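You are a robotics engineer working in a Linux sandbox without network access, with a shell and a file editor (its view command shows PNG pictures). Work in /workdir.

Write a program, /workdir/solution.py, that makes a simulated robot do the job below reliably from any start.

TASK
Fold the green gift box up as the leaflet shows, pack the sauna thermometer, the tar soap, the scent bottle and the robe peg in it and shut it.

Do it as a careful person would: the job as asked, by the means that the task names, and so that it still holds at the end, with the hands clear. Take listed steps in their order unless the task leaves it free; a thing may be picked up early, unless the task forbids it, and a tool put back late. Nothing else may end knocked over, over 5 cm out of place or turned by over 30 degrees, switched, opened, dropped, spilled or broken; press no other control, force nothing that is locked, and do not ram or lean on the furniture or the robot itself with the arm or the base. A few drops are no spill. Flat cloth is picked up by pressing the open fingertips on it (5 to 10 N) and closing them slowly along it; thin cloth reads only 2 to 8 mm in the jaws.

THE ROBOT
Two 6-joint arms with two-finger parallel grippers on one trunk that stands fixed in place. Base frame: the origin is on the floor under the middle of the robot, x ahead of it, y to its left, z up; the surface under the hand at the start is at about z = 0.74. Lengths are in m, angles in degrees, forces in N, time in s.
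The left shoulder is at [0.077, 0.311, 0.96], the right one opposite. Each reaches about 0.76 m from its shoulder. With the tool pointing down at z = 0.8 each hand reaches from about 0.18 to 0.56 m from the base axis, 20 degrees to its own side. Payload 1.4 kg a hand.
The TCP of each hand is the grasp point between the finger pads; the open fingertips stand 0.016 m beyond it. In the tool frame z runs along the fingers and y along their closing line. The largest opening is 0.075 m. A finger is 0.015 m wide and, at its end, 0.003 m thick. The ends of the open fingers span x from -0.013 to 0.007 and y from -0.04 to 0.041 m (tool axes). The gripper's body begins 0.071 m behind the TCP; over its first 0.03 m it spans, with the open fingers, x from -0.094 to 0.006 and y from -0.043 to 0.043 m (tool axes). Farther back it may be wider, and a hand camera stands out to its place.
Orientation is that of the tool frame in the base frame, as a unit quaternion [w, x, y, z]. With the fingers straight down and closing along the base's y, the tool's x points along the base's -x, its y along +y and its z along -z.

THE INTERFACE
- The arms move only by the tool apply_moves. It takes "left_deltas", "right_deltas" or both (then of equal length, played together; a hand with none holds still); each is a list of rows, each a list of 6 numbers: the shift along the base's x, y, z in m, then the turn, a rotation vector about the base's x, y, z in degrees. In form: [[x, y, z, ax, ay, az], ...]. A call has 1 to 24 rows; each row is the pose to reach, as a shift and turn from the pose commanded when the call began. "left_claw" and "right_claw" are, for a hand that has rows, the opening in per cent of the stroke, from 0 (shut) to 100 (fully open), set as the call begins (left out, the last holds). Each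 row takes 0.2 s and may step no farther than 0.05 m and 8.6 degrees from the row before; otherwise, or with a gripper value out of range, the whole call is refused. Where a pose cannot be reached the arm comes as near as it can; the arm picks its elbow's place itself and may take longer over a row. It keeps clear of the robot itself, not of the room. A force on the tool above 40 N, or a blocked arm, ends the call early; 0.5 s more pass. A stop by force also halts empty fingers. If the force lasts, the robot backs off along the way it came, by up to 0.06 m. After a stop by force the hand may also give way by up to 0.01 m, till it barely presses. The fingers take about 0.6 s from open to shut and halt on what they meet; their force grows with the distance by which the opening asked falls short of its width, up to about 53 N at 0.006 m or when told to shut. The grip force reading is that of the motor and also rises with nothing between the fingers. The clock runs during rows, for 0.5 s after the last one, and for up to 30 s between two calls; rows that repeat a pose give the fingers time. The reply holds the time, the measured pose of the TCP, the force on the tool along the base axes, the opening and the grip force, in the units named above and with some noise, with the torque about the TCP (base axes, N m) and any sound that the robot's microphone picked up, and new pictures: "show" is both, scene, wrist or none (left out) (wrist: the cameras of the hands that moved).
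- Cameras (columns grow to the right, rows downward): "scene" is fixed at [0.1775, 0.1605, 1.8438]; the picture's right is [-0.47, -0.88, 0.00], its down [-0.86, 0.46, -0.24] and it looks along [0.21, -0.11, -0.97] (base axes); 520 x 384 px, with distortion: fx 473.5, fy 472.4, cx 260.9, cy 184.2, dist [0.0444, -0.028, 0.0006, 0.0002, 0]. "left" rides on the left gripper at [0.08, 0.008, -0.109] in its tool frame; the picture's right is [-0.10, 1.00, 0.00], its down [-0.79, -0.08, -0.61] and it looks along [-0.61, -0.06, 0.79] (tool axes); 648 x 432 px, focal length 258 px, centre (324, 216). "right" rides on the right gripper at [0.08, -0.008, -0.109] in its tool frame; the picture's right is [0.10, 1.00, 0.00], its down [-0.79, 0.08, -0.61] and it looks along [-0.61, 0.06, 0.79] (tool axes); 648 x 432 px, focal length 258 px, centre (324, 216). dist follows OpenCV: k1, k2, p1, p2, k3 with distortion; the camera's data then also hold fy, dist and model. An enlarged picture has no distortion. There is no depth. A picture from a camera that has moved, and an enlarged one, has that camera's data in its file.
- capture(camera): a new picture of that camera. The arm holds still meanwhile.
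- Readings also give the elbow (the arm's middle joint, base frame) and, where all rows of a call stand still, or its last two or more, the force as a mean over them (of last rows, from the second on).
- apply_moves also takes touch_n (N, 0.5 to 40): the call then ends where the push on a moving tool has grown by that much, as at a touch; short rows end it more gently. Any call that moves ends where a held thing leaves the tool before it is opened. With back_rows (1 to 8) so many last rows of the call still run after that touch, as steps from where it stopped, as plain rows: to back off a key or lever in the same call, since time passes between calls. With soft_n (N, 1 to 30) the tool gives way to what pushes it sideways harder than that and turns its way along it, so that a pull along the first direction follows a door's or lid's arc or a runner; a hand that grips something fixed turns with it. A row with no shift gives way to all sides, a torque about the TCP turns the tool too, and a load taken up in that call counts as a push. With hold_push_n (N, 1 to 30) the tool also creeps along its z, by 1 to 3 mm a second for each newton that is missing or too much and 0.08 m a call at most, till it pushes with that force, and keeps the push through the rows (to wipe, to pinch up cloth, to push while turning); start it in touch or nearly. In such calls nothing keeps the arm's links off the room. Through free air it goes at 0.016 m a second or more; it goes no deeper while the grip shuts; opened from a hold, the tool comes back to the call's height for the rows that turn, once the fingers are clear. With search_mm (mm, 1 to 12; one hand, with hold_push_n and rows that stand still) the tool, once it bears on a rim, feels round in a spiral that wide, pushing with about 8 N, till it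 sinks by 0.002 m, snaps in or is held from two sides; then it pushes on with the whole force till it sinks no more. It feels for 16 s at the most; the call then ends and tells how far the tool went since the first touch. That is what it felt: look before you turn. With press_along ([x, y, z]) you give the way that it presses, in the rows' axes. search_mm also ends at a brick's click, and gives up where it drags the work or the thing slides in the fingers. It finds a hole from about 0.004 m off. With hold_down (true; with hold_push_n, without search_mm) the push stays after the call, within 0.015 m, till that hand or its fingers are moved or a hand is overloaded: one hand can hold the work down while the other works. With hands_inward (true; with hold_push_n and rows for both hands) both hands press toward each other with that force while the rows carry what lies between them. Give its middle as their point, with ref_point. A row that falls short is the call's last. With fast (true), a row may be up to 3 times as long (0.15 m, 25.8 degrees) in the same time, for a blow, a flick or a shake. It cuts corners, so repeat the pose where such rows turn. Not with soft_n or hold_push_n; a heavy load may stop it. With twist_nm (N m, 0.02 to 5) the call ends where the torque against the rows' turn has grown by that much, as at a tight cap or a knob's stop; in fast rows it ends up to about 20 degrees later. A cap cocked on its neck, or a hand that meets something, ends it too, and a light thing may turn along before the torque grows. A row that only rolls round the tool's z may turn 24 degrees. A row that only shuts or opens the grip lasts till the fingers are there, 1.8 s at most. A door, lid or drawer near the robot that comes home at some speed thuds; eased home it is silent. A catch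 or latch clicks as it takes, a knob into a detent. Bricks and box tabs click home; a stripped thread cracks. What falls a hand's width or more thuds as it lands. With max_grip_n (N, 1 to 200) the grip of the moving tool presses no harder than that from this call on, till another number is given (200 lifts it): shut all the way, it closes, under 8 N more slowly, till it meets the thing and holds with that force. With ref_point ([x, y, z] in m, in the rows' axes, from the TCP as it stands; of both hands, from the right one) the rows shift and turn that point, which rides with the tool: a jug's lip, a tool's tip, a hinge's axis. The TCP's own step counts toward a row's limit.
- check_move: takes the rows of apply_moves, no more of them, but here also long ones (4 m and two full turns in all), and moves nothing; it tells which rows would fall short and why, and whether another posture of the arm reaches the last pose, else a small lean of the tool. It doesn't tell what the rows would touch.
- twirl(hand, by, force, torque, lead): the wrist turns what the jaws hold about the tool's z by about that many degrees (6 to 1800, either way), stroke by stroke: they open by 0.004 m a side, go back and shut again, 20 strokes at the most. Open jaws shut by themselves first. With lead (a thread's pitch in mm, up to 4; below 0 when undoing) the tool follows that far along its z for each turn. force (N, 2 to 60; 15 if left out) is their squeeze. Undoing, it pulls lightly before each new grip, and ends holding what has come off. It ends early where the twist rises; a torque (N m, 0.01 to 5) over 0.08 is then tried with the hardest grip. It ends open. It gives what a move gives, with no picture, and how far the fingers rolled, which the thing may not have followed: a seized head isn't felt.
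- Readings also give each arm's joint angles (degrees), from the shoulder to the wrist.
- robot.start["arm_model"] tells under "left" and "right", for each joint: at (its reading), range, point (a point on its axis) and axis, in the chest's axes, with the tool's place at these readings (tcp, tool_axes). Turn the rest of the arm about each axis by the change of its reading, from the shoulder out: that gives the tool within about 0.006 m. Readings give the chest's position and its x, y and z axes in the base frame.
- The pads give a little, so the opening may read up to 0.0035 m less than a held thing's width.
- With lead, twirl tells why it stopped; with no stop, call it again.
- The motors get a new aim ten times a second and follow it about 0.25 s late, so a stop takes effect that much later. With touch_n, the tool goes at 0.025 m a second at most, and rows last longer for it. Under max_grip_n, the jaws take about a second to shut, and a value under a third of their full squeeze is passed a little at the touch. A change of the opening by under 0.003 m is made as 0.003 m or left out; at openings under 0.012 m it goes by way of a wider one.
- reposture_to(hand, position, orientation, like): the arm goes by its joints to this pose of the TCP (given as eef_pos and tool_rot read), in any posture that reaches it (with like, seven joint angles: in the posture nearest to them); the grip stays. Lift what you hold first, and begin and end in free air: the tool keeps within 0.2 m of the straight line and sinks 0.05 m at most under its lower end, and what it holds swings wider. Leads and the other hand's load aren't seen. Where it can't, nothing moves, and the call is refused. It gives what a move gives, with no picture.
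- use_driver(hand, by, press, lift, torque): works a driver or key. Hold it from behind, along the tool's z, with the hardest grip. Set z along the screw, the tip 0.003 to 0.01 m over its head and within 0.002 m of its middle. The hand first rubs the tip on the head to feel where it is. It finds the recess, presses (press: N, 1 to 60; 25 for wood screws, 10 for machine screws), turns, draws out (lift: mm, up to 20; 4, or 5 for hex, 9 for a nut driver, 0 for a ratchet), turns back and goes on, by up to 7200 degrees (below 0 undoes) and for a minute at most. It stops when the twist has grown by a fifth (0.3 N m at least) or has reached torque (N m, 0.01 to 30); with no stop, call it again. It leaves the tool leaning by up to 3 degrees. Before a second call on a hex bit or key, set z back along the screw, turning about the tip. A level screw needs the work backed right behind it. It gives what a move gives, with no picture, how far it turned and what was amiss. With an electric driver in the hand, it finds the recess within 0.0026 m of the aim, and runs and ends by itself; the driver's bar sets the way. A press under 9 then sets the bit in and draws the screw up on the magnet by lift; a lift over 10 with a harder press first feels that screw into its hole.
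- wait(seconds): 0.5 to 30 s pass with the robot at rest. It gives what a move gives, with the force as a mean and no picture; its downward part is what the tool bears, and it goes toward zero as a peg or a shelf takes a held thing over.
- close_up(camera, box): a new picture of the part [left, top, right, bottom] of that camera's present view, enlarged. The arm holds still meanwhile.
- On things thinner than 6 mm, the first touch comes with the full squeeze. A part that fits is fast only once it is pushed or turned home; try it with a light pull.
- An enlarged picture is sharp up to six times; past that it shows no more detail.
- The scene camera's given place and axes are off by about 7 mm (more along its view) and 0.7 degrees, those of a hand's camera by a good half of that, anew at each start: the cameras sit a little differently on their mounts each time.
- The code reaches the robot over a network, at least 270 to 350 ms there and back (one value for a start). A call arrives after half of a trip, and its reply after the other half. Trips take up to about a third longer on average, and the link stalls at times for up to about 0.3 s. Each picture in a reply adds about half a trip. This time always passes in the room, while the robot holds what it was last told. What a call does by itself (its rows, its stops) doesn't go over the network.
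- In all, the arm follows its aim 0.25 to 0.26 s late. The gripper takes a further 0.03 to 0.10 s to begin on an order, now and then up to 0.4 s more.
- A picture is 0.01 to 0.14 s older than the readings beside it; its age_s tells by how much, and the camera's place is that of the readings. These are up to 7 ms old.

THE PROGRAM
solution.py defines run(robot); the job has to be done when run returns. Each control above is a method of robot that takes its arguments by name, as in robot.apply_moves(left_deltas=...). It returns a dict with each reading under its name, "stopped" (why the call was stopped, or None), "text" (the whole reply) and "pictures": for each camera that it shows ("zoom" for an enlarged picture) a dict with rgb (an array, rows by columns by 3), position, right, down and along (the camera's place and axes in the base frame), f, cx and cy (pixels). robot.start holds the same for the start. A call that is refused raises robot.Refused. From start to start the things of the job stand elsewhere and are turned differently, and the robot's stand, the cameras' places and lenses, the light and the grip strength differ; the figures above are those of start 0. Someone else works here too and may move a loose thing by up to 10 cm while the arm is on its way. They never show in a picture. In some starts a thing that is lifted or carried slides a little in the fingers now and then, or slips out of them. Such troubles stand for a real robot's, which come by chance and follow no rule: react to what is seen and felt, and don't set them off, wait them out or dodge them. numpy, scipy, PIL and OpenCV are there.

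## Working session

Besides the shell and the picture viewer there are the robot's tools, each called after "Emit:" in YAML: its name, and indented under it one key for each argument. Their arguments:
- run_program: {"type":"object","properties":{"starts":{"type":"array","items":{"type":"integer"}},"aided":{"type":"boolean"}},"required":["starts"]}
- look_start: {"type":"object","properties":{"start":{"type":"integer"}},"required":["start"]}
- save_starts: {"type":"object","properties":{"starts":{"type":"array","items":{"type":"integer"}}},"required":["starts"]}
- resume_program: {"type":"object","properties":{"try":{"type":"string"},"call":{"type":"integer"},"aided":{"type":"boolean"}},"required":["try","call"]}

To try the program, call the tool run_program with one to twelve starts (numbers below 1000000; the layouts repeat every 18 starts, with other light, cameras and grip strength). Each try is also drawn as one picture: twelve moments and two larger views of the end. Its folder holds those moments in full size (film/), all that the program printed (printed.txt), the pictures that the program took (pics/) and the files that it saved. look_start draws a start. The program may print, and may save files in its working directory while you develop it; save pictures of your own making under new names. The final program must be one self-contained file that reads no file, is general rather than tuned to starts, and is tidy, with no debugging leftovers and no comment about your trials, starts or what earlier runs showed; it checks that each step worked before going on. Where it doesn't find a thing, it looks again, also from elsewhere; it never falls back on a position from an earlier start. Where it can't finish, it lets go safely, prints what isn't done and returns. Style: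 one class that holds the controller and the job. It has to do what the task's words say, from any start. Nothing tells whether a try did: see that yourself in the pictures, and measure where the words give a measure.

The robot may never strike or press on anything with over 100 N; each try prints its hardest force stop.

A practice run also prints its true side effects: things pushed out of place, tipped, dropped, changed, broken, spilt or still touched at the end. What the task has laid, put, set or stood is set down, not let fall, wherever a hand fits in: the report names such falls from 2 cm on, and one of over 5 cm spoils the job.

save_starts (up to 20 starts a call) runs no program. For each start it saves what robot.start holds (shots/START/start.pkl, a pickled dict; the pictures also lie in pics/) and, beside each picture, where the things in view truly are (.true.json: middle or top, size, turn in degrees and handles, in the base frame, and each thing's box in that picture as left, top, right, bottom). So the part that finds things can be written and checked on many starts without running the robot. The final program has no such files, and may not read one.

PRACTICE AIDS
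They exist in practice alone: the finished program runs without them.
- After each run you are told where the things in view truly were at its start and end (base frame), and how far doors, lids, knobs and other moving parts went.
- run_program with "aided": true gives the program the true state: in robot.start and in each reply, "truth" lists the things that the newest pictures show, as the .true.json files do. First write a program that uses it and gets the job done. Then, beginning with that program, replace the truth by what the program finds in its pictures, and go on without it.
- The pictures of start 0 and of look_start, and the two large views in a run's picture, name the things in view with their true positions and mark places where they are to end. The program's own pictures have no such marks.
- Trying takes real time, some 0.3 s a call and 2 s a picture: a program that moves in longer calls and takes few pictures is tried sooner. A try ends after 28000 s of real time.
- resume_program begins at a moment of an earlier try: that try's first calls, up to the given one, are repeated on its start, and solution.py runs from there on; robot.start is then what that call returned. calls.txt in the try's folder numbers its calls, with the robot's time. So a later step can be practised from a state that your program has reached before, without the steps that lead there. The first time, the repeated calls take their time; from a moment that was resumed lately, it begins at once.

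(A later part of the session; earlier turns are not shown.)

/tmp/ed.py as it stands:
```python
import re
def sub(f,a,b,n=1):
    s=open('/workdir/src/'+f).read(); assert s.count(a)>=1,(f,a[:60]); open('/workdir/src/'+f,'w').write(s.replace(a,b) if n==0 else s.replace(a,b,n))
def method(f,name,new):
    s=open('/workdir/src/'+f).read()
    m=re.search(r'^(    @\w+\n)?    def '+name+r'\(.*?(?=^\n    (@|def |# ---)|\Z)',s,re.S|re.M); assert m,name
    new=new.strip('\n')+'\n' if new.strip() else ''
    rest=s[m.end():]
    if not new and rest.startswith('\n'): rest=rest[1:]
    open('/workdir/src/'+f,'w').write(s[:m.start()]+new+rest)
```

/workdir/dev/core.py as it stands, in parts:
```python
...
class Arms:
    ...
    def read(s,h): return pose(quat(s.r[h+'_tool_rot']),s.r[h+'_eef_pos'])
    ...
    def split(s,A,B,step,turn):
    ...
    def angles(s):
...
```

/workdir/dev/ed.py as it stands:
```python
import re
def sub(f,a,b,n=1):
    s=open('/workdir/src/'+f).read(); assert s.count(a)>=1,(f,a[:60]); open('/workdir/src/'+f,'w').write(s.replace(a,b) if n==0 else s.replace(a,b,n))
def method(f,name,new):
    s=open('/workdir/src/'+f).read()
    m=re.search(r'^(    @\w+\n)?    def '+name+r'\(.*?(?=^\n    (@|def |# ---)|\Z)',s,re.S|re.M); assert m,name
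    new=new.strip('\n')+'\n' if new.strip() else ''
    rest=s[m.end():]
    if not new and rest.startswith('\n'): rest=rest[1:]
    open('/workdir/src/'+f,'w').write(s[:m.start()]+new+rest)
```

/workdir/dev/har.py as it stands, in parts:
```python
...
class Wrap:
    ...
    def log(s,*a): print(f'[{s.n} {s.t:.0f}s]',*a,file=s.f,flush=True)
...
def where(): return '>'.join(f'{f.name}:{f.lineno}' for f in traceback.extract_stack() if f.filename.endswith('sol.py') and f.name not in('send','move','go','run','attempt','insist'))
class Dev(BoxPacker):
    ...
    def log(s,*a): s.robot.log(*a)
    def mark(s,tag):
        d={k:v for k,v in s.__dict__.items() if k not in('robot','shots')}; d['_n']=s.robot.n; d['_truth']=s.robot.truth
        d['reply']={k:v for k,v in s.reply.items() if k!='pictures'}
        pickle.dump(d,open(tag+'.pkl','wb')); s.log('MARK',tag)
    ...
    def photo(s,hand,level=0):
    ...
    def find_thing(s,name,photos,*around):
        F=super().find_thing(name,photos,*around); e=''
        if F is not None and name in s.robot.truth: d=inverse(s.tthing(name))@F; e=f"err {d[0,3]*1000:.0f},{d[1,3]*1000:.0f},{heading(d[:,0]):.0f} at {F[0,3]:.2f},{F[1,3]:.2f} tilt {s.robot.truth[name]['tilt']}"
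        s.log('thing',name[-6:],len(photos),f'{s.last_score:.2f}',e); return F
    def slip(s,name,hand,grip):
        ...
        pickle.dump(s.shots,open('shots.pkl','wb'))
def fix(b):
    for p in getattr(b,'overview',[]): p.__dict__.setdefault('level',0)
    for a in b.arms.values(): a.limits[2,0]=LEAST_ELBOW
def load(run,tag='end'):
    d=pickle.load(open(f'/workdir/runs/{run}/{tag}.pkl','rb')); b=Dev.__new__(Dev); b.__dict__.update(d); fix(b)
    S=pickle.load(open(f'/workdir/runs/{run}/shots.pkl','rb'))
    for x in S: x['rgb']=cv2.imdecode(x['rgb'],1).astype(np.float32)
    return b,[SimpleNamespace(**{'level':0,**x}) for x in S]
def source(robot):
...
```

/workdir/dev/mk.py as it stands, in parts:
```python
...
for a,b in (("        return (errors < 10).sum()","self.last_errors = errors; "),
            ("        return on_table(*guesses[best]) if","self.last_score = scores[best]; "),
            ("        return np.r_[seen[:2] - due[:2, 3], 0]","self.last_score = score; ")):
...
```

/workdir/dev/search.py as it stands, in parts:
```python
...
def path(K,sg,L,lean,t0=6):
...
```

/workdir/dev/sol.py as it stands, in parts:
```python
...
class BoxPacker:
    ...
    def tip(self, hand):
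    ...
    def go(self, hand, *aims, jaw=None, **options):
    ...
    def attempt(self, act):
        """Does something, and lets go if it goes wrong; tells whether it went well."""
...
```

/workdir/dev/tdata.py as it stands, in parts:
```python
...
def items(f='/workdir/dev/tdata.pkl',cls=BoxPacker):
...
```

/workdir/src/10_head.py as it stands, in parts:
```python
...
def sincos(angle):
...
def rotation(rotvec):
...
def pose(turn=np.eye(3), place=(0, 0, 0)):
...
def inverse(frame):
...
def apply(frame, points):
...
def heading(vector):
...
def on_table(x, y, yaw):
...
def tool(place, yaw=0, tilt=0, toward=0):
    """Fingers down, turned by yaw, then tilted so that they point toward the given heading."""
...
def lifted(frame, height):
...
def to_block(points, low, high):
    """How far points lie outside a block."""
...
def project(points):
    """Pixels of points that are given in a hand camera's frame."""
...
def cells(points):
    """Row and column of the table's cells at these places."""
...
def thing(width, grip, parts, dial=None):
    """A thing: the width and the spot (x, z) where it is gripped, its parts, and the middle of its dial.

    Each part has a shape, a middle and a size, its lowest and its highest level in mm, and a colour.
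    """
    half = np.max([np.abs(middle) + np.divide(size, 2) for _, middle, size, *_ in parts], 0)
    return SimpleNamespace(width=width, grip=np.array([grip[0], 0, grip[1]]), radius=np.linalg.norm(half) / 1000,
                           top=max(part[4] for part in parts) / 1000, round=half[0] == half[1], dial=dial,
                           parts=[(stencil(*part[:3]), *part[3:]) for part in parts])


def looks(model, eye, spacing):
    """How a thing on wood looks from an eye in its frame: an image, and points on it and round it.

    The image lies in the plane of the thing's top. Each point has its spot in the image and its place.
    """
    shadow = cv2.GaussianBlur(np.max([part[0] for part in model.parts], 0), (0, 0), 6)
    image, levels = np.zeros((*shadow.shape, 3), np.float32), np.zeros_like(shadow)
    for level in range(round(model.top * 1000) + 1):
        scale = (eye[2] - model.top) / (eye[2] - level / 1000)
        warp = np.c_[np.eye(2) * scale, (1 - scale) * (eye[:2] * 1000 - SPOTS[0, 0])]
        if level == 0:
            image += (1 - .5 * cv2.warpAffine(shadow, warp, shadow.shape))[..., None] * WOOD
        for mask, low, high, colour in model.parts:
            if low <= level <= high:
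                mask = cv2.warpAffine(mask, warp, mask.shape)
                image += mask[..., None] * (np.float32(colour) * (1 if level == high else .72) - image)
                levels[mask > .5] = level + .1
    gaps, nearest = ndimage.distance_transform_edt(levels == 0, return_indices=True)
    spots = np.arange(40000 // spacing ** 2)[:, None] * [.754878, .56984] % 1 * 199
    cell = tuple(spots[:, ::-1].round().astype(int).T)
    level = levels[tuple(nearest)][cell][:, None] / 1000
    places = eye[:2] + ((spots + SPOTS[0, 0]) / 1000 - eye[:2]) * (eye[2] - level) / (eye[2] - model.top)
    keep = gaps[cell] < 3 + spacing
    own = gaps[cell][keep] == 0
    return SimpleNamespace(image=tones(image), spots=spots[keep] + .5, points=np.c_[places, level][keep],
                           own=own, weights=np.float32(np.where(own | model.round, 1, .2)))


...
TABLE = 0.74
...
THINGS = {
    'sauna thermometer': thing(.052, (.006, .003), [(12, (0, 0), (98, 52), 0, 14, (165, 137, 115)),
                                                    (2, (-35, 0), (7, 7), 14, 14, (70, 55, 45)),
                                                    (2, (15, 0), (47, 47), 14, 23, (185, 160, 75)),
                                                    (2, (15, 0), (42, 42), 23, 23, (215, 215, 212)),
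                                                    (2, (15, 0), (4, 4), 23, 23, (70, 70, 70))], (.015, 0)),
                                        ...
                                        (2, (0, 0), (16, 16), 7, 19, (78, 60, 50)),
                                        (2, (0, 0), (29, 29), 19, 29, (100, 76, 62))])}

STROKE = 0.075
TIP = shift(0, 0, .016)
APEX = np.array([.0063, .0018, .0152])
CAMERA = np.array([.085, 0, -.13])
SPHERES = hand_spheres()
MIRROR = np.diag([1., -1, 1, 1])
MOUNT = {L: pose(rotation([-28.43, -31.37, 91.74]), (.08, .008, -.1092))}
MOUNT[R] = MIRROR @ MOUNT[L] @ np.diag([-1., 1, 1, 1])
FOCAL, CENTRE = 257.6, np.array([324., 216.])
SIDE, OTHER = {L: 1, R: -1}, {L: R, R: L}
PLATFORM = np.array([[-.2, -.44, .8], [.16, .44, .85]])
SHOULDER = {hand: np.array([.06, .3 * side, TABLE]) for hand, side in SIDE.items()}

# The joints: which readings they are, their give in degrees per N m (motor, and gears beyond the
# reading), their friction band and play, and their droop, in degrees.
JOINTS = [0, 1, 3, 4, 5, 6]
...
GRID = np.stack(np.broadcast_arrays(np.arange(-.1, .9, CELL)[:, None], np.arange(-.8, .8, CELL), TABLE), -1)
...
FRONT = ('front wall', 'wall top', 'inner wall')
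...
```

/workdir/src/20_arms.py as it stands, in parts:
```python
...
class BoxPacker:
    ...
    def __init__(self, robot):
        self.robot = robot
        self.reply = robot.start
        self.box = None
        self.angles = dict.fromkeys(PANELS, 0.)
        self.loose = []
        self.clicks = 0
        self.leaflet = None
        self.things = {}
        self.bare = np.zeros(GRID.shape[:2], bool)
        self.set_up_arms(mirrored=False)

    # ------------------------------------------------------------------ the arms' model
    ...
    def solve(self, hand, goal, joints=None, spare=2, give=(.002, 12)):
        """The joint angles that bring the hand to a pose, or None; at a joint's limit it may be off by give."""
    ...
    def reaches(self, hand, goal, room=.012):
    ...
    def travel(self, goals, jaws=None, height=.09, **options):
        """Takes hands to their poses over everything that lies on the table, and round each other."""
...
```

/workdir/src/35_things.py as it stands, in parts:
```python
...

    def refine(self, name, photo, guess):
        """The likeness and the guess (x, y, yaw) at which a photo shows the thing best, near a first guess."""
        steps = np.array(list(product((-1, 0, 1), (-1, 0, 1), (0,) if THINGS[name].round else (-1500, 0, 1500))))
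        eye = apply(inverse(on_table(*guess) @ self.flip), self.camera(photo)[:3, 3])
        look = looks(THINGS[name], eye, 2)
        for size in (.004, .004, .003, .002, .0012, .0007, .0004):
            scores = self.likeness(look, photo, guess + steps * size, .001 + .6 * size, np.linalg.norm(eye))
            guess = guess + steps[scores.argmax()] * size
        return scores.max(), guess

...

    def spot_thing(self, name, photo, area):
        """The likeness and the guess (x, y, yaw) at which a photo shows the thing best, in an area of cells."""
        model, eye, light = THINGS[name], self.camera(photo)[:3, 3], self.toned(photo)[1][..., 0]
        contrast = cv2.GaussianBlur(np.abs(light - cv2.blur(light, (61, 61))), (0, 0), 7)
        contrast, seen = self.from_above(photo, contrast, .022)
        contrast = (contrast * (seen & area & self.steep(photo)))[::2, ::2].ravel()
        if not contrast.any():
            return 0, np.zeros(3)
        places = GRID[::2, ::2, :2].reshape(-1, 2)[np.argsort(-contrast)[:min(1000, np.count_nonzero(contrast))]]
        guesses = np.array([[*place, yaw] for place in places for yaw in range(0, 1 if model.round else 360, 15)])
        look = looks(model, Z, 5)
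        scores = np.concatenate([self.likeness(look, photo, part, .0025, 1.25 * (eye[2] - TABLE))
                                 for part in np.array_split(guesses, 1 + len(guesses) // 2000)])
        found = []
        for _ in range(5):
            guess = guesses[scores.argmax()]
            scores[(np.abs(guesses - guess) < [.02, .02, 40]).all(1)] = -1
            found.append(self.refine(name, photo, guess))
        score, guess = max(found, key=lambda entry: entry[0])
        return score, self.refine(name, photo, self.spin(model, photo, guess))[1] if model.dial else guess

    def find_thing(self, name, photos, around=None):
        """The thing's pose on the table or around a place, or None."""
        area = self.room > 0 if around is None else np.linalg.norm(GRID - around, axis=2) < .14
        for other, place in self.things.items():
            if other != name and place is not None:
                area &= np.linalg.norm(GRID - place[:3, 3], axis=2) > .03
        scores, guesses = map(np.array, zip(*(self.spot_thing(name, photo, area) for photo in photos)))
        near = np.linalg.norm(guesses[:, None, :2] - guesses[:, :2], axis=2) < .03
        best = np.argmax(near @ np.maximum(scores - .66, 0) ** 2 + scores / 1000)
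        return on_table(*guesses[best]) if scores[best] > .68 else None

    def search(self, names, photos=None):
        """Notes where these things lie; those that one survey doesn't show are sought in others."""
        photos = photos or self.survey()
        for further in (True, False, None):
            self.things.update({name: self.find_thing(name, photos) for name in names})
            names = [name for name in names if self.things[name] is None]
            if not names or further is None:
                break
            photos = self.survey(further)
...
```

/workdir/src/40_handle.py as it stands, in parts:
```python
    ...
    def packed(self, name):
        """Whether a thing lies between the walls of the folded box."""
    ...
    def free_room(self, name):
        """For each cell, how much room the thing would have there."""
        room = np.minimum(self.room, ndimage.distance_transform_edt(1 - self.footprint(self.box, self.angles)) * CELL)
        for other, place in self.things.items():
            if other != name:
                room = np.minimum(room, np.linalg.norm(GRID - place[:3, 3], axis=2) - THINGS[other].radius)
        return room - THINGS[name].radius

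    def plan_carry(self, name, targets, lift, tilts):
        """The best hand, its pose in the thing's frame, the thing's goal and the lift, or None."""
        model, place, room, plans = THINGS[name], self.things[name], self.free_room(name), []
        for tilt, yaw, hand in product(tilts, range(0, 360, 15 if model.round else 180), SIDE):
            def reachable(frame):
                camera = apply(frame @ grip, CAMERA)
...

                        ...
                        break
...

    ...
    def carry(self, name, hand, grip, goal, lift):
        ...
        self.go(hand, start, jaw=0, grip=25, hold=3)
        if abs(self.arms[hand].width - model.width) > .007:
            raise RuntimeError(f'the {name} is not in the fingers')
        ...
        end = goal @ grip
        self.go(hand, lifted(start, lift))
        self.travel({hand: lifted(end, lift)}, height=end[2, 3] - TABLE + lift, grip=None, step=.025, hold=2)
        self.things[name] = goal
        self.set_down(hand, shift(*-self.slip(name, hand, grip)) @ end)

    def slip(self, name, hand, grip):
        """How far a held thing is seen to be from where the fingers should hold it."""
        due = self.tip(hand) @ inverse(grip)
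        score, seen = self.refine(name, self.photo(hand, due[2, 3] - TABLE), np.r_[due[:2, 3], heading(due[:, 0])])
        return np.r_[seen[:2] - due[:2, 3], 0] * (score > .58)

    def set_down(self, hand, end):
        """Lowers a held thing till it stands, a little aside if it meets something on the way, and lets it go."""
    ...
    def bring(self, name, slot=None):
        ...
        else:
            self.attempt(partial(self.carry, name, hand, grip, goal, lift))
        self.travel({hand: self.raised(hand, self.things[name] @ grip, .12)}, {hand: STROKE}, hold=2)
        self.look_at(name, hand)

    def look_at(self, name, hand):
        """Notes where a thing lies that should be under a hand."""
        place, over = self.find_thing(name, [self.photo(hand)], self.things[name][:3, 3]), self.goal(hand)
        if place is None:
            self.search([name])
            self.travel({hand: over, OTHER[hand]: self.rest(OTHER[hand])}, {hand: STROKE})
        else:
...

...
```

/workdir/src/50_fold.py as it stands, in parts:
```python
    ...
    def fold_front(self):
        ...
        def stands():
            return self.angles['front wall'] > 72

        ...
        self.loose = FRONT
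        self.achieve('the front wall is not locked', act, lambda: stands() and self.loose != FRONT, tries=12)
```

View /tmp/m.png

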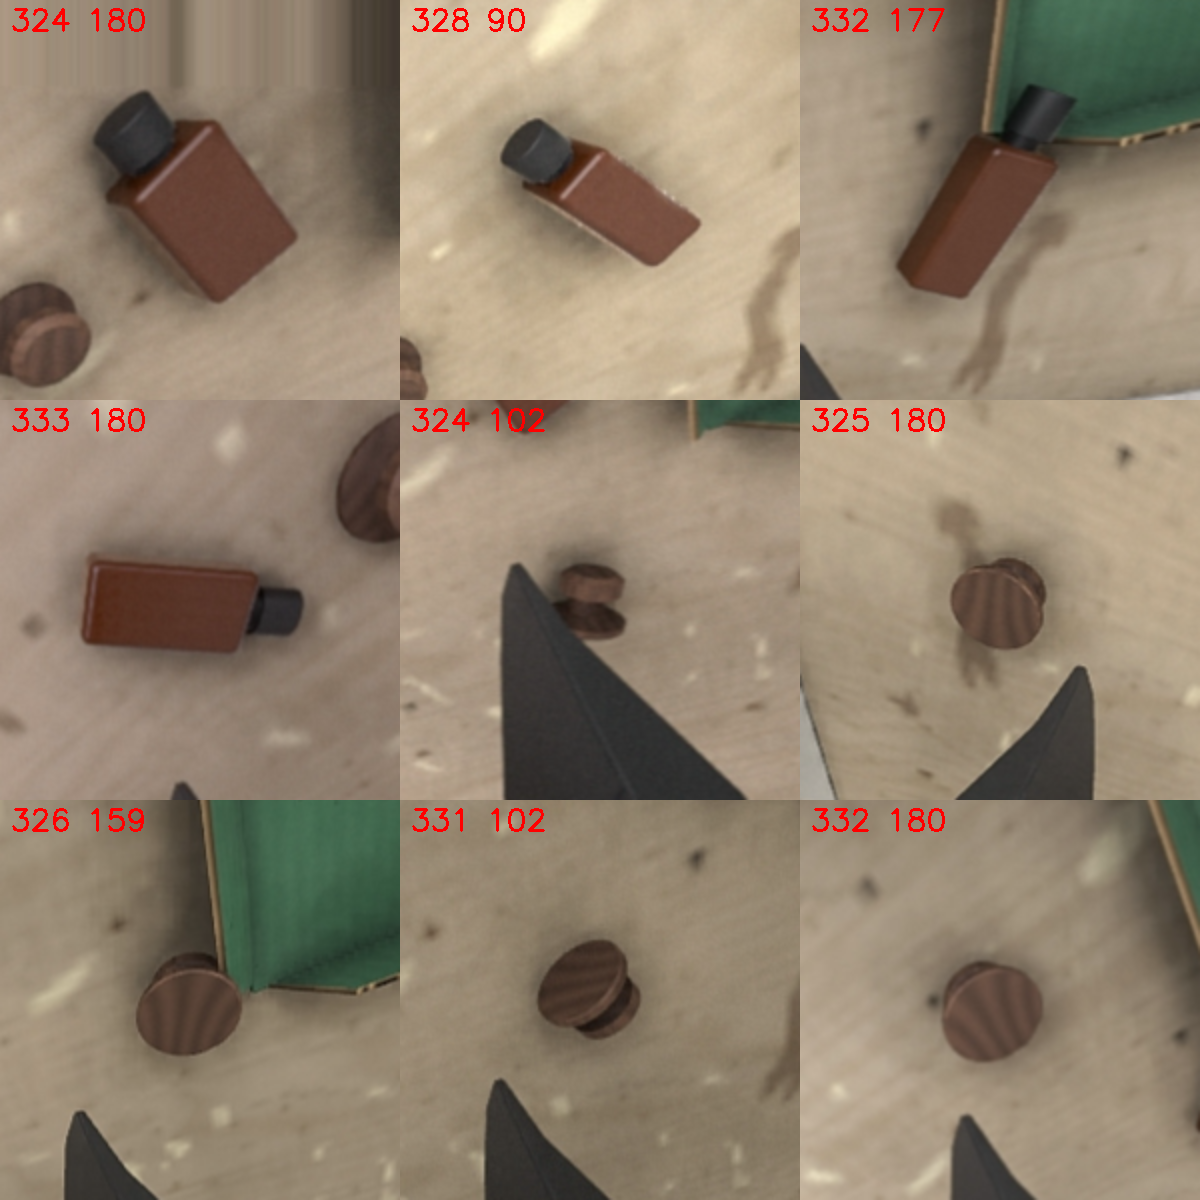

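```bash
cd /workdir; cp -r src bak/src_2330
python3 - <<'E'
import sys; sys.path.insert(0,'dev')
from ed import *
sub('50_fold.py',"self.angles['front wall'] > 72","self.angles['front wall'] > 63")
sub('50_fold.py',"""self.loose != FRONT, tries=12)
""","""self.loose != FRONT, tries=12)
        self.angles['front wall'] = 90
""")
sub('10_head.py',"""(2, (0, 0), (29, 29), 19, 29, (100, 76, 62))])}
""","""(2, (0, 0), (29, 29), 19, 29, (100, 76, 62))])}

# Other ways in which a thing may lie once it has fallen.
TIPPED = {
    'scent bottle': [thing(.032, (-.007, .006), [(12, (34, 0), (21, 19), 4, 20, (55, 54, 54)),
                                                 (12, (-11, 0), (65, 32), 0, 24, (108, 60, 45))]),
                     thing(.024, (-.007, .01), [(12, (34, 0), (21, 19), 8, 24, (55, 54, 54)),
                                                (12, (-11, 0), (65, 24), 0, 32, (108, 60, 45))])],
    'robe peg': [thing(.042, (0, .016), [(2, (0, 0), (29, 29), 0, 11, (78, 60, 50)),
                                         (2, (0, 0), (16, 16), 11, 24, (78, 60, 50)),
                                         (2, (0, 0), (42, 42), 24, 31, (100, 76, 62))]),
                 thing(.031, (0, .01), [(12, (0, 0), (15, 28), 10, 25, (78, 60, 50)),
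                                        *((12, (0, -12), (42 * wide, 7), 21 - 21 * high, round(21 + 21 * high),
                                           (90, 68, 56)) for wide, high in ((1, .3), (.8, .7), (.4, 1))),
                                        *((12, (0, 10), (29 * wide, 10), 15 - 15 * high, round(15 + 15 * high),
                                           (100, 76, 62)) for wide, high in ((1, .3), (.8, .7), (.4, 1)))])]}
""")
sub('20_arms.py',"""        self.things = {}
""","""        self.things = {}
        self.models = dict(THINGS)
        self.fumbled = False
""")
sub('35_things.py',"def refine(self, name, photo, guess):","def refine(self, model, photo, guess):")
sub('35_things.py',"if THINGS[name].round else (-1500","if model.round else (-1500")
sub('35_things.py',"looks(THINGS[name], eye, 2)","looks(model, eye, 2)")
sub('35_things.py',"def spot_thing(self, name, photo, area):","def spot_thing(self, model, photo, area):")
sub('35_things.py',"model, eye, light = THINGS[name], self.camera","eye, light = self.camera")
sub('35_things.py',"self.refine(name, ","self.refine(model, ",0)
method('35_things.py','find_thing','''
    def find_thing(self, name, photos, around=None):
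        """The thing's pose on the table or around a place, or None; notes which way up it lies."""
        area = self.room > 0 if around is None else np.linalg.norm(GRID - around, axis=2) < .14
        for other, place in self.things.items():
            if other != name and place is not None:
                area &= np.linalg.norm(GRID - place[:3, 3], axis=2) > .03
        found = []
        for model in [THINGS[name]] + TIPPED.get(name, []) * self.fumbled:
            scores, guesses = map(np.array, zip(*(self.spot_thing(model, photo, area) for photo in photos)))
            scores -= .03 * (model is not THINGS[name])
            near = np.linalg.norm(guesses[:, None, :2] - guesses[:, :2], axis=2) < .03
            found += zip(near @ np.maximum(scores - .66, 0) ** 2 + scores / 1000, scores, guesses, repeat(model))
        _, score, guess, model = max(found, key=lambda entry: entry[0])
        if score < .68:
            return None
        self.models[name] = model
        return on_table(*guess)
''')
s=open('src/40_handle.py').read()
s=s.replace("THINGS[name]","self.models[name]").replace("THINGS[other]","self.models[other]")
s=s.replace("self.refine(name, self.photo","self.refine(self.models[name], self.photo")
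open('src/40_handle.py','w').write(s)
s=open('dev/mk.py').read().replace('("        return on_table(*guesses[best]) if","self.last_score = scores[best]; ")','("        if score < .68:","self.last_score = score\\n        ")')
open('dev/mk.py','w').write(s)
s=open('dev/har.py').read().replace("def fix(b):\n","def fix(b):\n    b.__dict__.setdefault('fumbled',False); b.models={k:next((m for m in TIPPED.get(k,[]) if m.width==v.width and m.top==v.top and len(m.parts)==len(v.parts)),THINGS[k]) for k,v in getattr(b,'models',THINGS).items()}\n")
s=s.replace("if k not in('robot','shots')}; d['_n']","if k not in('robot','shots')}; d['models']={k:SimpleNamespace(width=v.width,top=v.top,parts=[0]*len(v.parts)) for k,v in s.models.items()}; d['_n']")
s=s.replace("s.log('thing',name[-6:],len(photos),f'{s.last_score:.2f}',e)","s.log('thing',name[-6:],len(photos),f'{s.last_score:.2f}',e,*[f'LIE{i+1}' for i,m in enumerate(TIPPED.get(name,[])) if m is s.models[name]])")
open('dev/har.py','w').write(s)
E
sed -n 1,22p src/10_head.py; awk 'length>120{print FILENAME":"FNR}' src/*.py
```

```text
"""Folds the green gift box as its leaflet shows, packs four things in it and shuts it.

Lengths are in m, angles in degrees, forces in N. The job is planned for a blank whose lid lies to the
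robot's right; for one that lies the other way round, the robot's readings and moves are mirrored.
The box frame has its origin on the table under the middle of the floor, y toward the lid and x toward
the robot. A hand's pose is that of the point between its fingertips.
"""
from collections import namedtuple
from contextlib import suppress
from functools import cache, partial
from itertools import chain, product, starmap
from types import SimpleNamespace

import cv2
import numpy as np
from scipy import ndimage
from scipy.optimize import least_squares

X, Y, Z = np.eye(3)
L, R = 'left', 'right'


src/40_handle.py:211
```

```bash
cd /workdir; grep -n "def to_block" -A5 src/10_head.py; grep -n "def on_table" -A4 src/10_head.py; python3 - <<'E'
import sys; sys.path.insert(0,'dev')
from ed import *
sub('10_head.py',"from itertools import chain, product, starmap","from itertools import chain, product, repeat, starmap")
method('40_handle.py','plan_carry','''
    def off_things(self, name, points):
        """How far some points are from the things other than the named one."""
        return min(to_block(apply(inverse(place), points), *np.outer((-1, 1), self.models[other].extent)).min()
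                   for other, place in self.things.items() if other != name)

    def plan_carry(self, name, targets, lift, tilts):
        """The best hand, its pose in the thing's frame, the thing's goal and the lift, or None."""
        model, place, room, plans = self.models[name], self.things[name], self.free_room(name), []
        fingertips = [(x, side * (model.width / 2 + .015), 0) for x in (-.01, .005) for side in (1, -1)]
        for tilt, yaw, hand in product(tilts, range(0, 360, 15 if model.round else 180), SIDE):
            def reachable(frame):
                camera = apply(frame @ grip, CAMERA)
                return ((camera[2] > TABLE + .075 or room[cells(camera)] > 0)
                        and all(self.reaches(hand, lifted(frame @ grip, up)) for up in (0, lift)))

            grip = tool(model.grip + Z * .007 * abs(sincos(tilt)[0]), yaw, tilt, yaw)
            free = self.packed(name) or self.off_things(name, apply(place @ grip, fingertips)) > .003
            if free and np.linalg.norm(place[:3, 3] - SHOULDER[hand]) < .7 and reachable(place):
                twist = np.abs(self.solve(hand, place @ grip) - self.arms[hand].home)[5] / 400
                for cost, spot, turn in targets(hand):
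                    goal = pose(rotation(Z * (turn - yaw)), spot)
                    if reachable(goal):
                        plans.append((cost + abs(tilt) / 100 + twist, hand, grip, goal, lift))
                        break
        return min(plans, key=lambda plan: plan[0])[1:] if plans else None
''')
sub('10_head.py',"""    half = np.max([np.abs(middle) + np.divide(size, 2) for _, middle, size, *_ in parts], 0)
    return SimpleNamespace(width=width, grip=np.array([grip[0], 0, grip[1]]), radius=np.linalg.norm(half) / 1000,
                           top=max(part[4] for part in parts) / 1000, round=half[0] == half[1], dial=dial,
""","""    extent = np.max([[*np.abs(middle) + np.divide(size, 2), high] for _, middle, size, _, high, _ in parts], 0) / 1000
    return SimpleNamespace(width=width, grip=np.array([grip[0], 0, grip[1]]), extent=extent, top=extent[2],
                           radius=np.linalg.norm(extent[:2]), round=extent[0] == extent[1], dial=dial,
""")
sub('40_handle.py',"""        self.go(hand, lifted(start, lift))
        self.travel({hand: lifted(end, lift)}, height=end[2, 3] - TABLE + lift, grip=None, step=.025, hold=2)
        self.things[name] = goal
""","""        try:
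            self.go(hand, lifted(start, lift))
            self.travel({hand: lifted(end, lift)}, height=end[2, 3] - TABLE + lift, grip=None, step=.025, hold=2)
        except RuntimeError as trouble:
            held = self.tip(hand) @ inverse(grip)
            self.things[name] = on_table(*held[:2, 3], heading(held[:, 0]))
            if 'left the tool' not in str(trouble):
                self.set_down(hand, self.things[name] @ grip)
            raise
        self.things[name] = goal
""")
sub('40_handle.py',"""        score, seen = self.refine(self.models[name], self.photo(hand, due[2, 3] - TABLE), np.r_[due[:2, 3], heading(due[:, 0])])
""","""        photo = self.photo(hand, due[2, 3] - TABLE)
        score, seen = self.refine(self.models[name], photo, np.r_[due[:2, 3], heading(due[:, 0])])
""")
sub('40_handle.py',"""        else:
            self.attempt(partial(self.carry, name, hand, grip, goal, lift))
""","""        elif not self.attempt(partial(self.carry, name, hand, grip, goal, lift)):
            self.fumbled = True
""")
E
python3 dev/mk.py; awk 'length>120{print FILENAME":"FNR}' src/*.py
cat > dev/lies.py <<'E'
"""scores of all lies on look_at photos"""
import sys,glob; sys.path.insert(0,'/workdir/dev')
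from har import *
def scores(b,x,name,P):
    area=np.linalg.norm(GRID-P[:3,3]*[1,1,0]-Z*TABLE,axis=2)<.14
    for o in THINGS:
        if o!=name and o in x.truth: area&=np.linalg.norm(GRID[...,:2]-(b.W@b.flip@[*x.truth[o]['centre'],1])[:2],axis=2)>.03
    out=[]
    for m in [THINGS[name]]+TIPPED[name]:
        s,g=b.spot_thing(m,x,area); out.append((s,np.linalg.norm(g[:2]-P[:2,3])*1000,g[2]))
    return out
for run in sys.argv[1:]:
  for d in sorted(glob.glob(f'/workdir/runs/{run}*')):
    b,S=load(d.split('/')[-1])
    for name in TIPPED:
        seen=set()
        for x in S:
            if 'look_at' not in x.where or 'search' in x.where or name not in x.truth: continue
            t=x.truth[name]; P=b.W@b.flip@pose(rotation(Z*t['yaw']),t['centre'])@b.flip
            if np.linalg.norm((x.tip-P)[:2,3])>.08: continue
            key=(tuple(np.round(x.tip[:3,3],2)),t['tilt'])
            if key in seen: continue
            seen.add(key)
            print(d[-12:],x.n,name[-6:],'tilt',t['tilt'],f'off {np.linalg.norm((x.tip-P)[:2,3])*1000:.0f} h {(x.tip[2,3]-TABLE)*1000:.0f} yaw {heading(P[:,0]):.0f} |',' | '.join(f'{s:.2f} e{e:.0f} y{y:.0f}' for s,e,y in scores(b,x,name,P)),flush=True)
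E
(python3 dev/lies.py 130_start324 130_start325 130_start326 130_start328 > /tmp/l1.txt 2>&1 &  python3 dev/lies.py 130_start331 130_start332 130_start333 130_start327 > /tmp/l2.txt 2>&1; wait); cat /tmp/l1.txt /tmp/l2.txt | cut -c10- | awk '$5!=0'; cat /tmp/l1.txt /tmp/l2.txt | wc -l
```

```text
Shell command timed out.
Tool interaction exceeded 880.0 seconds.
```

```bash

```

```text
(no output)
```

```bash
cd /workdir; pgrep -af "lies.py"; diff -r bak/src_2330 src | grep -c '^[<>]'; wc -l /tmp/l1.txt /tmp/l2.txt; tail -3 /tmp/l1.txt /tmp/l2.txt; head -3 solution.py; grep -n "off_things\|fumbled\|extent" src/*.py | cut -c1-140
```

```text
104
  22 /tmp/l1.txt
  22 /tmp/l2.txt
  44 total
import sys; sys.path.insert(0,'/workdir/dev')
from har import *
class D(Dev):
src/10_head.py:204:    left, top, *extent = cv2.boundingRect(text)
src/10_head.py:205:    return sample(cv2.blur(np.float32(text), (3, 3)), ((SPOTS - middle) / size * [1, -1] + .5) * extent + [left, top])
src/10_head.py:213:    extent = np.max([[*np.abs(middle) + np.divide(size, 2), high] for _, middle, size, _, high, _ in parts], 0) / 1000
src/10_head.py:214:    return SimpleNamespace(width=width, grip=np.array([grip[0], 0, grip[1]]), extent=extent, top=extent[2],
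src/10_head.py:215:                           radius=np.linalg.norm(extent[:2]), round=extent[0] == extent[1], dial=dial,
src/20_arms.py:20:        self.fumbled = False
src/35_things.py:77:        for model in [THINGS[name]] + TIPPED.get(name, []) * self.fumbled:
src/40_handle.py:144:    def off_things(self, name, points):
src/40_handle.py:146:        return min(to_block(apply(inverse(place), points), *np.outer((-1, 1), self.models[other].extent)).min()
src/40_handle.py:160:            free = self.packed(name) or self.off_things(name, apply(place @ grip, fingertips)) > .003
src/40_handle.py:278:            self.fumbled = Truetail: option used in invalid context -- 3
```

```bash
cd /workdir; cp bak/solution_run125.py solution.py; cat /tmp/l1.txt /tmp/l2.txt | cut -c10-; uptime; free -m
```

```text
324 81 bottle tilt 0 off 3 h 91 yaw -121 | 0.89 e5 y238 | 0.34 e23 y274 | 0.36 e22 y272
324 83 bottle tilt 0 off 4 h 44 yaw -121 | 0.89 e4 y238 | 0.34 e116 y159 | 0.36 e24 y274
324 94 bottle tilt 0 off 7 h 120 yaw 138 | 0.90 e3 y138 | 0.32 e16 y169 | 0.36 e15 y166
324 529 bottle tilt 0 off 8 h 89 yaw 138 | 0.90 e3 y137 | 0.33 e17 y169 | 0.35 e14 y165
324 531 bottle tilt 0 off 8 h 45 yaw 138 | 0.90 e3 y138 | 0.33 e20 y175 | 0.35 e20 y177
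324 603 bottle tilt 180 off 59 h 91 yaw -162 | 0.44 e34 y272 | 0.89 e4 y199 | 0.80 e5 y201
324 605 bottle tilt 180 off 68 h 45 yaw -162 | 0.47 e30 y260 | 0.88 e4 y198 | 0.77 e6 y198
324 620 bottle tilt 180 off 68 h 120 yaw -162 | 0.53 e46 y112 | 0.89 e5 y198 | 0.83 e6 y201
324 66 be peg tilt 0 off 3 h 90 yaw 103 | 0.84 e2 y0 | 0.77 e6 y0 | 0.61 e7 y101
324 68 be peg tilt 0 off 1 h 44 yaw 103 | 0.81 e2 y0 | 0.74 e7 y0 | 0.60 e8 y77
324 79 be peg tilt 0 off 2 h 120 yaw 112 | 0.83 e2 y0 | 0.81 e6 y0 | 0.56 e7 y91
324 603 be peg tilt 0 off 7 h 91 yaw 112 | 0.81 e3 y0 | 0.78 e7 y0 | 0.60 e7 y102
324 605 be peg tilt 0 off 2 h 45 yaw 112 | 0.80 e2 y0 | 0.76 e7 y0 | 0.66 e9 y101
324 641 be peg tilt 102 off 10 h 90 yaw -127 | 0.56 e9 y0 | 0.59 e2 y0 | 0.65 e1 y63
324 659 be peg tilt 102 off 8 h 46 yaw -127 | 0.55 e10 y0 | 0.61 e2 y0 | 0.67 e1 y65
324 686 be peg tilt 102 off 8 h 119 yaw -125 | 0.56 e10 y0 | 0.59 e2 y0 | 0.64 e2 y65
324 707 be peg tilt 102 off 7 h 92 yaw -125 | 0.57 e10 y0 | 0.59 e2 y0 | 0.65 e1 y62
324 857 be peg tilt 102 off 8 h 46 yaw -119 | 0.54 e10 y0 | 0.61 e2 y0 | 0.69 e2 y70
324 902 be peg tilt 102 off 4 h 121 yaw -123 | 0.57 e8 y0 | 0.60 e1 y0 | 0.63 e2 y65
324 923 be peg tilt 102 off 7 h 91 yaw -123 | 0.55 e9 y0 | 0.60 e2 y0 | 0.65 e2 y61
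324 974 be peg tilt 102 off 8 h 45 yaw -123 | 0.53 e9 y0 | 0.60 e1 y0 | 0.67 e1 y63
324 1100 be peg tilt 102 off 10 h 121 yaw -118 | 0.56 e10 y0 | 0.60 e3 y0 | 0.63 e1 y66
331 96 bottle tilt 0 off 6 h 89 yaw 179 | 0.90 e3 y179 | 0.33 e19 y152 | 0.35 e17 y157
331 98 bottle tilt 0 off 5 h 45 yaw 179 | 0.90 e4 y180 | 0.32 e20 y150 | 0.33 e15 y201
331 109 bottle tilt 0 off 4 h 120 yaw 143 | 0.92 e3 y144 | 0.34 e20 y177 | 0.36 e18 y175
331 529 bottle tilt 0 off 10 h 93 yaw 143 | 0.91 e5 y143 | 0.34 e19 y177 | 0.36 e16 y173
331 531 bottle tilt 0 off 5 h 44 yaw 143 | 0.91 e4 y144 | 0.35 e22 y184 | 0.37 e22 y184
331 551 bottle tilt 0 off 3 h 89 yaw 170 | 0.91 e5 y170 | 0.33 e17 y200 | 0.36 e17 y198
331 553 bottle tilt 0 off 4 h 45 yaw 170 | 0.90 e4 y170 | 0.40 e134 y348 | 0.37 e20 y203
331 565 bottle tilt 0 off 10 h 120 yaw -90 | 0.95 e2 y272 | 0.39 e121 y155 | 0.45 e108 y89
331 66 be peg tilt 0 off 12 h 91 yaw 136 | 0.79 e2 y0 | 0.76 e7 y0 | 0.59 e9 y143
331 68 be peg tilt 0 off 3 h 47 yaw 136 | 0.81 e3 y0 | 0.74 e7 y0 | 0.56 e9 y301
331 79 be peg tilt 0 off 4 h 120 yaw 113 | 0.85 e3 y0 | 0.77 e8 y0 | 0.63 e10 y122
331 570 be peg tilt 0 off 2 h 89 yaw 113 | 0.83 e4 y0 | 0.78 e7 y0 | 0.62 e8 y109
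331 572 be peg tilt 0 off 3 h 45 yaw 113 | 0.79 e4 y0 | 0.74 e7 y0 | 0.65 e9 y112
331 592 be peg tilt 102 off 2 h 91 yaw 117 | 0.63 e5 y0 | 0.62 e5 y0 | 0.62 e6 y113
331 610 be peg tilt 102 off 4 h 46 yaw 117 | 0.60 e5 y0 | 0.64 e6 y0 | 0.62 e7 y117
331 637 be peg tilt 102 off 8 h 121 yaw 118 | 0.61 e6 y0 | 0.62 e6 y0 | 0.62 e6 y113
331 724 be peg tilt 102 off 2 h 89 yaw 120 | 0.63 e5 y0 | 0.62 e6 y0 | 0.59 e7 y114
331 742 be peg tilt 102 off 2 h 46 yaw 120 | 0.61 e4 y0 | 0.64 e6 y0 | 0.63 e7 y116
331 790 be peg tilt 102 off 3 h 90 yaw 113 | 0.56 e8 y0 | 0.52 e8 y0 | 0.54 e4 y288
331 808 be peg tilt 102 off 0 h 45 yaw 113 | 0.59 e9 y0 | 0.55 e8 y0 | 0.55 e9 y67
331 835 be peg tilt 102 off 6 h 119 yaw 101 | 0.54 e10 y0 | 0.50 e8 y0 | 0.54 e5 y286
331 856 be peg tilt 102 off 1 h 90 yaw 101 | 0.55 e8 y0 | 0.52 e8 y0 | 0.55 e11 y67
 00:06:35 up  7:51,  0 users,  load average: 0.02, 0.01, 0.34
               total        used        free      shared  buff/cache   available
Mem:            3984         290        3766          13         102        3693
Swap:              0           0           0
```

```bash
cd /workdir; python3 - <<'E'
import sys; sys.path.insert(0,'dev')
from ed import *
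sub('20_arms.py',"        self.fumbled = False\n","        self.fumbled = set()\n")
sub('35_things.py',"for model in [THINGS[name]] + TIPPED.get(name, []) * self.fumbled:","for model in self.lies(name):")
sub('35_things.py','''    def find_thing(self''','''    def lies(self, name):
        """The ways in which a thing may lie."""
        return [THINGS[name]] + TIPPED.get(name, []) * (name in self.fumbled)

    def find_thing(self''')
sub('40_handle.py',"self.fumbled = True","self.fumbled.add(name)")
sub('40_handle.py',"if abs(self.arms[hand].width - model.width) > .007:","if all(abs(self.arms[hand].width - lie.width) > .007 for lie in self.lies(name)):")
sub('40_handle.py',"""        if place is None:
            self.search([name])""","""        if place is None:
            self.fumbled.add(name)
            self.search([name])""")
sub('10_head.py',"np.where(own | model.round, 1, .2)","np.where(own | (model.radius < .035), 1, .2)")
s=open('dev/har.py').read().replace("setdefault('fumbled',False)","setdefault('fumbled',set())")
s=s.replace("""def load(run,tag='end'):""","""class Shot(SimpleNamespace):
    def __getattr__(s,k):
        if k!='rgb': raise AttributeError(k)
        s.rgb=cv2.imdecode(s.jpg,1).astype(np.float32); return s.rgb
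def load(run,tag='end'):""").replace("""    for x in S: x['rgb']=cv2.imdecode(x['rgb'],1).astype(np.float32)
    return b,[SimpleNamespace(**{'level':0,**x}) for x in S]""","""    for x in S: x['jpg']=x.pop('rgb')
    return b,[Shot(**{'level':0,**x}) for x in S]""")
open('dev/har.py','w').write(s)
E
python3 dev/mk.py
cat > dev/lies.py <<'E'
"""lies.py: scores of all lies on photos of tipped (and some upright) things, refined from the true place"""
import sys,glob; sys.path.insert(0,'/workdir/dev')
from har import *
want=sys.argv[1]; ims=[]
for run in ('324','325','326','328','331','332','333'):
    b,S=load('130_start'+run)
    for name in TIPPED:
        if want not in name: continue
        cnt={}
        for x in S:
            if 'look_at' not in x.where or 'search' in x.where or name not in x.truth: continue
            t=x.truth[name]; P=b.W@b.flip@pose(rotation(Z*t['yaw']),t['centre'])@b.flip
            if np.linalg.norm((x.tip-P)[:2,3])>.08: continue
            cnt[t['tilt']]=cnt.get(t['tilt'],0)+1
            if cnt[t['tilt']]>(3 if t['tilt'] else 1): continue
            area=np.linalg.norm(GRID[...,:2]-P[:2,3],axis=2)<.02
            out=[b.spot_thing(m,x,area) for m in [THINGS[name]]+TIPPED[name]]
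            print(run,x.n,'tilt',t['tilt'],f'h {(x.tip[2,3]-TABLE)*1000:.0f} yaw {heading(P[:,0]):.0f} |',' | '.join(f'{s:.2f} e{np.linalg.norm(g[:2]-P[:2,3])*1000:.0f} y{g[2]:.0f}' for s,g in out),flush=True)
            if 95<t['tilt']<110:
                u,v=project(apply(inverse(x.cam),P[:3,3])); im=np.clip(x.rgb,0,255).astype(np.uint8)
                ims.append(cv2.resize(cv2.getRectSubPix(im,(100,100),(float(u),float(v))),None,fx=4,fy=4,interpolation=cv2.INTER_CUBIC))
if len(ims)>5: cv2.imwrite('/tmp/m.png',np.vstack([np.hstack(ims[i:i+3]) for i in (0,3)])[...,::-1])
E
export OMP_NUM_THREADS=1; time timeout 200 python3 dev/lies.py bottle; time timeout 200 python3 dev/lies.py peg
```

```text
324 81 tilt 0 h 91 yaw -121 | 0.89 e5 y238 | 0.33 e23 y273 | 0.36 e22 y271
324 603 tilt 180 h 91 yaw -162 | 0.40 e26 y248 | 0.89 e4 y199 | 0.80 e5 y201
324 605 tilt 180 h 45 yaw -162 | 0.41 e25 y292 | 0.88 e4 y198 | 0.77 e6 y198
324 620 tilt 180 h 120 yaw -162 | 0.42 e23 y293 | 0.89 e5 y198 | 0.83 e6 y201
325 693 tilt 0 h 91 yaw 126 | 0.88 e6 y126 | 0.29 e23 y158 | 0.30 e22 y158
326 96 tilt 0 h 90 yaw -90 | 0.93 e4 y269 | 0.33 e21 y242 | 0.36 e19 y245
328 66 tilt 0 h 90 yaw 99 | 0.90 e4 y98 | 0.33 e23 y135 | 0.35 e19 y125
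331 96 tilt 0 h 89 yaw 179 | 0.90 e3 y179 | 0.33 e19 y152 | 0.35 e17 y157
332 67 tilt 0 h 89 yaw 160 | 0.90 e5 y161 | 0.30 e13 y189 | 0.33 e12 y187
333 67 tilt 0 h 90 yaw -69 | 0.90 e4 y290 | 0.24 e25 y255 | 0.23 e29 y253
333 530 tilt 180 h 120 yaw 41 | 0.44 e26 y52 | 0.86 e4 y41 | 0.88 e6 y42
333 587 tilt 180 h 90 yaw 41 | 0.58 e32 y103 | 0.76 e6 y43 | 0.77 e3 y41
324 66 tilt 0 h 90 yaw 103 | 0.84 e2 y0 | 0.79 e6 y0 | 0.71 e2 y240
324 641 tilt 102 h 90 yaw -127 | 0.56 e9 y0 | 0.59 e2 y0 | 0.75 e2 y64
324 659 tilt 102 h 46 yaw -127 | 0.56 e11 y0 | 0.61 e2 y0 | 0.78 e2 y66
324 686 tilt 102 h 119 yaw -125 | 0.56 e10 y0 | 0.59 e2 y0 | 0.73 e1 y65
325 89 tilt 0 h 88 yaw 96 | 0.86 e3 y0 | 0.81 e8 y0 | 0.68 e7 y321
325 775 tilt 180 h 94 yaw 139 | 0.71 e12 y0 | 0.83 e4 y0 | 0.65 e4 y282
325 777 tilt 180 h 49 yaw 139 | 0.70 e11 y0 | 0.84 e3 y0 | 0.66 e1 y292
325 788 tilt 180 h 122 yaw 139 | 0.72 e14 y0 | 0.83 e7 y0 | 0.63 e6 y268
326 81 tilt 0 h 88 yaw -74 | 0.87 e3 y0 | 0.83 e7 y0 | 0.70 e3 y265
326 650 tilt 159 h 90 yaw 30 | 0.73 e13 y0 | 0.77 e7 y0 | 0.69 e4 y83
326 652 tilt 159 h 47 yaw 30 | 0.71 e13 y0 | 0.79 e6 y0 | 0.75 e4 y83
326 663 tilt 161 h 121 yaw 31 | 0.74 e11 y0 | 0.79 e6 y0 | 0.65 e5 y91
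326 668 tilt 161 h 91 yaw 31 | 0.73 e12 y0 | 0.80 e7 y0 | 0.68 e5 y83
326 670 tilt 161 h 46 yaw 31 | 0.69 e13 y0 | 0.80 e6 y0 | 0.75 e4 y81
326 699 tilt 159 h 119 yaw 31 | 0.73 e11 y0 | 0.76 e6 y0 | 0.67 e5 y91
326 717 tilt 157 h 120 yaw 31 | 0.75 e12 y0 | 0.78 e7 y0 | 0.66 e13 y264
326 722 tilt 157 h 90 yaw 31 | 0.72 e13 y0 | 0.74 e7 y0 | 0.69 e7 y88
326 724 tilt 157 h 48 yaw 31 | 0.69 e14 y0 | 0.73 e8 y0 | 0.74 e6 y86
326 735 tilt 156 h 121 yaw 33 | 0.76 e13 y0 | 0.76 e7 y0 | 0.66 e12 y267
328 628 tilt 0 h 89 yaw -3 | 0.84 e5 y0 | 0.77 e5 y0 | 0.72 e5 y227
331 66 tilt 0 h 91 yaw 136 | 0.79 e2 y0 | 0.76 e7 y0 | 0.69 e3 y267
331 592 tilt 102 h 91 yaw 117 | 0.63 e5 y0 | 0.62 e5 y0 | 0.73 e6 y112
331 610 tilt 102 h 46 yaw 117 | 0.61 e5 y0 | 0.64 e6 y0 | 0.72 e6 y113
331 637 tilt 102 h 121 yaw 118 | 0.62 e6 y0 | 0.62 e6 y0 | 0.71 e6 y109
332 97 tilt 0 h 93 yaw -103 | 0.88 e3 y0 | 0.78 e9 y0 | 0.65 e10 y317
332 638 tilt 180 h 119 yaw 43 | 0.71 e10 y0 | 0.87 e6 y0 | 0.69 e7 y93
332 643 tilt 180 h 89 yaw 43 | 0.77 e11 y0 | 0.87 e5 y0 | 0.67 e4 y62
332 645 tilt 180 h 44 yaw 43 | 0.68 e11 y0 | 0.87 e4 y0 | 0.72 e3 y48
333 587 tilt 0 h 90 yaw -122 | 0.80 e4 y0 | 0.79 e5 y0 | 0.65 e5 y58
real	0m18.794s
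user	0m17.635s
sys	0m0.482s

real	0m42.196s
user	0m41.305s
sys	0m0.216s
```

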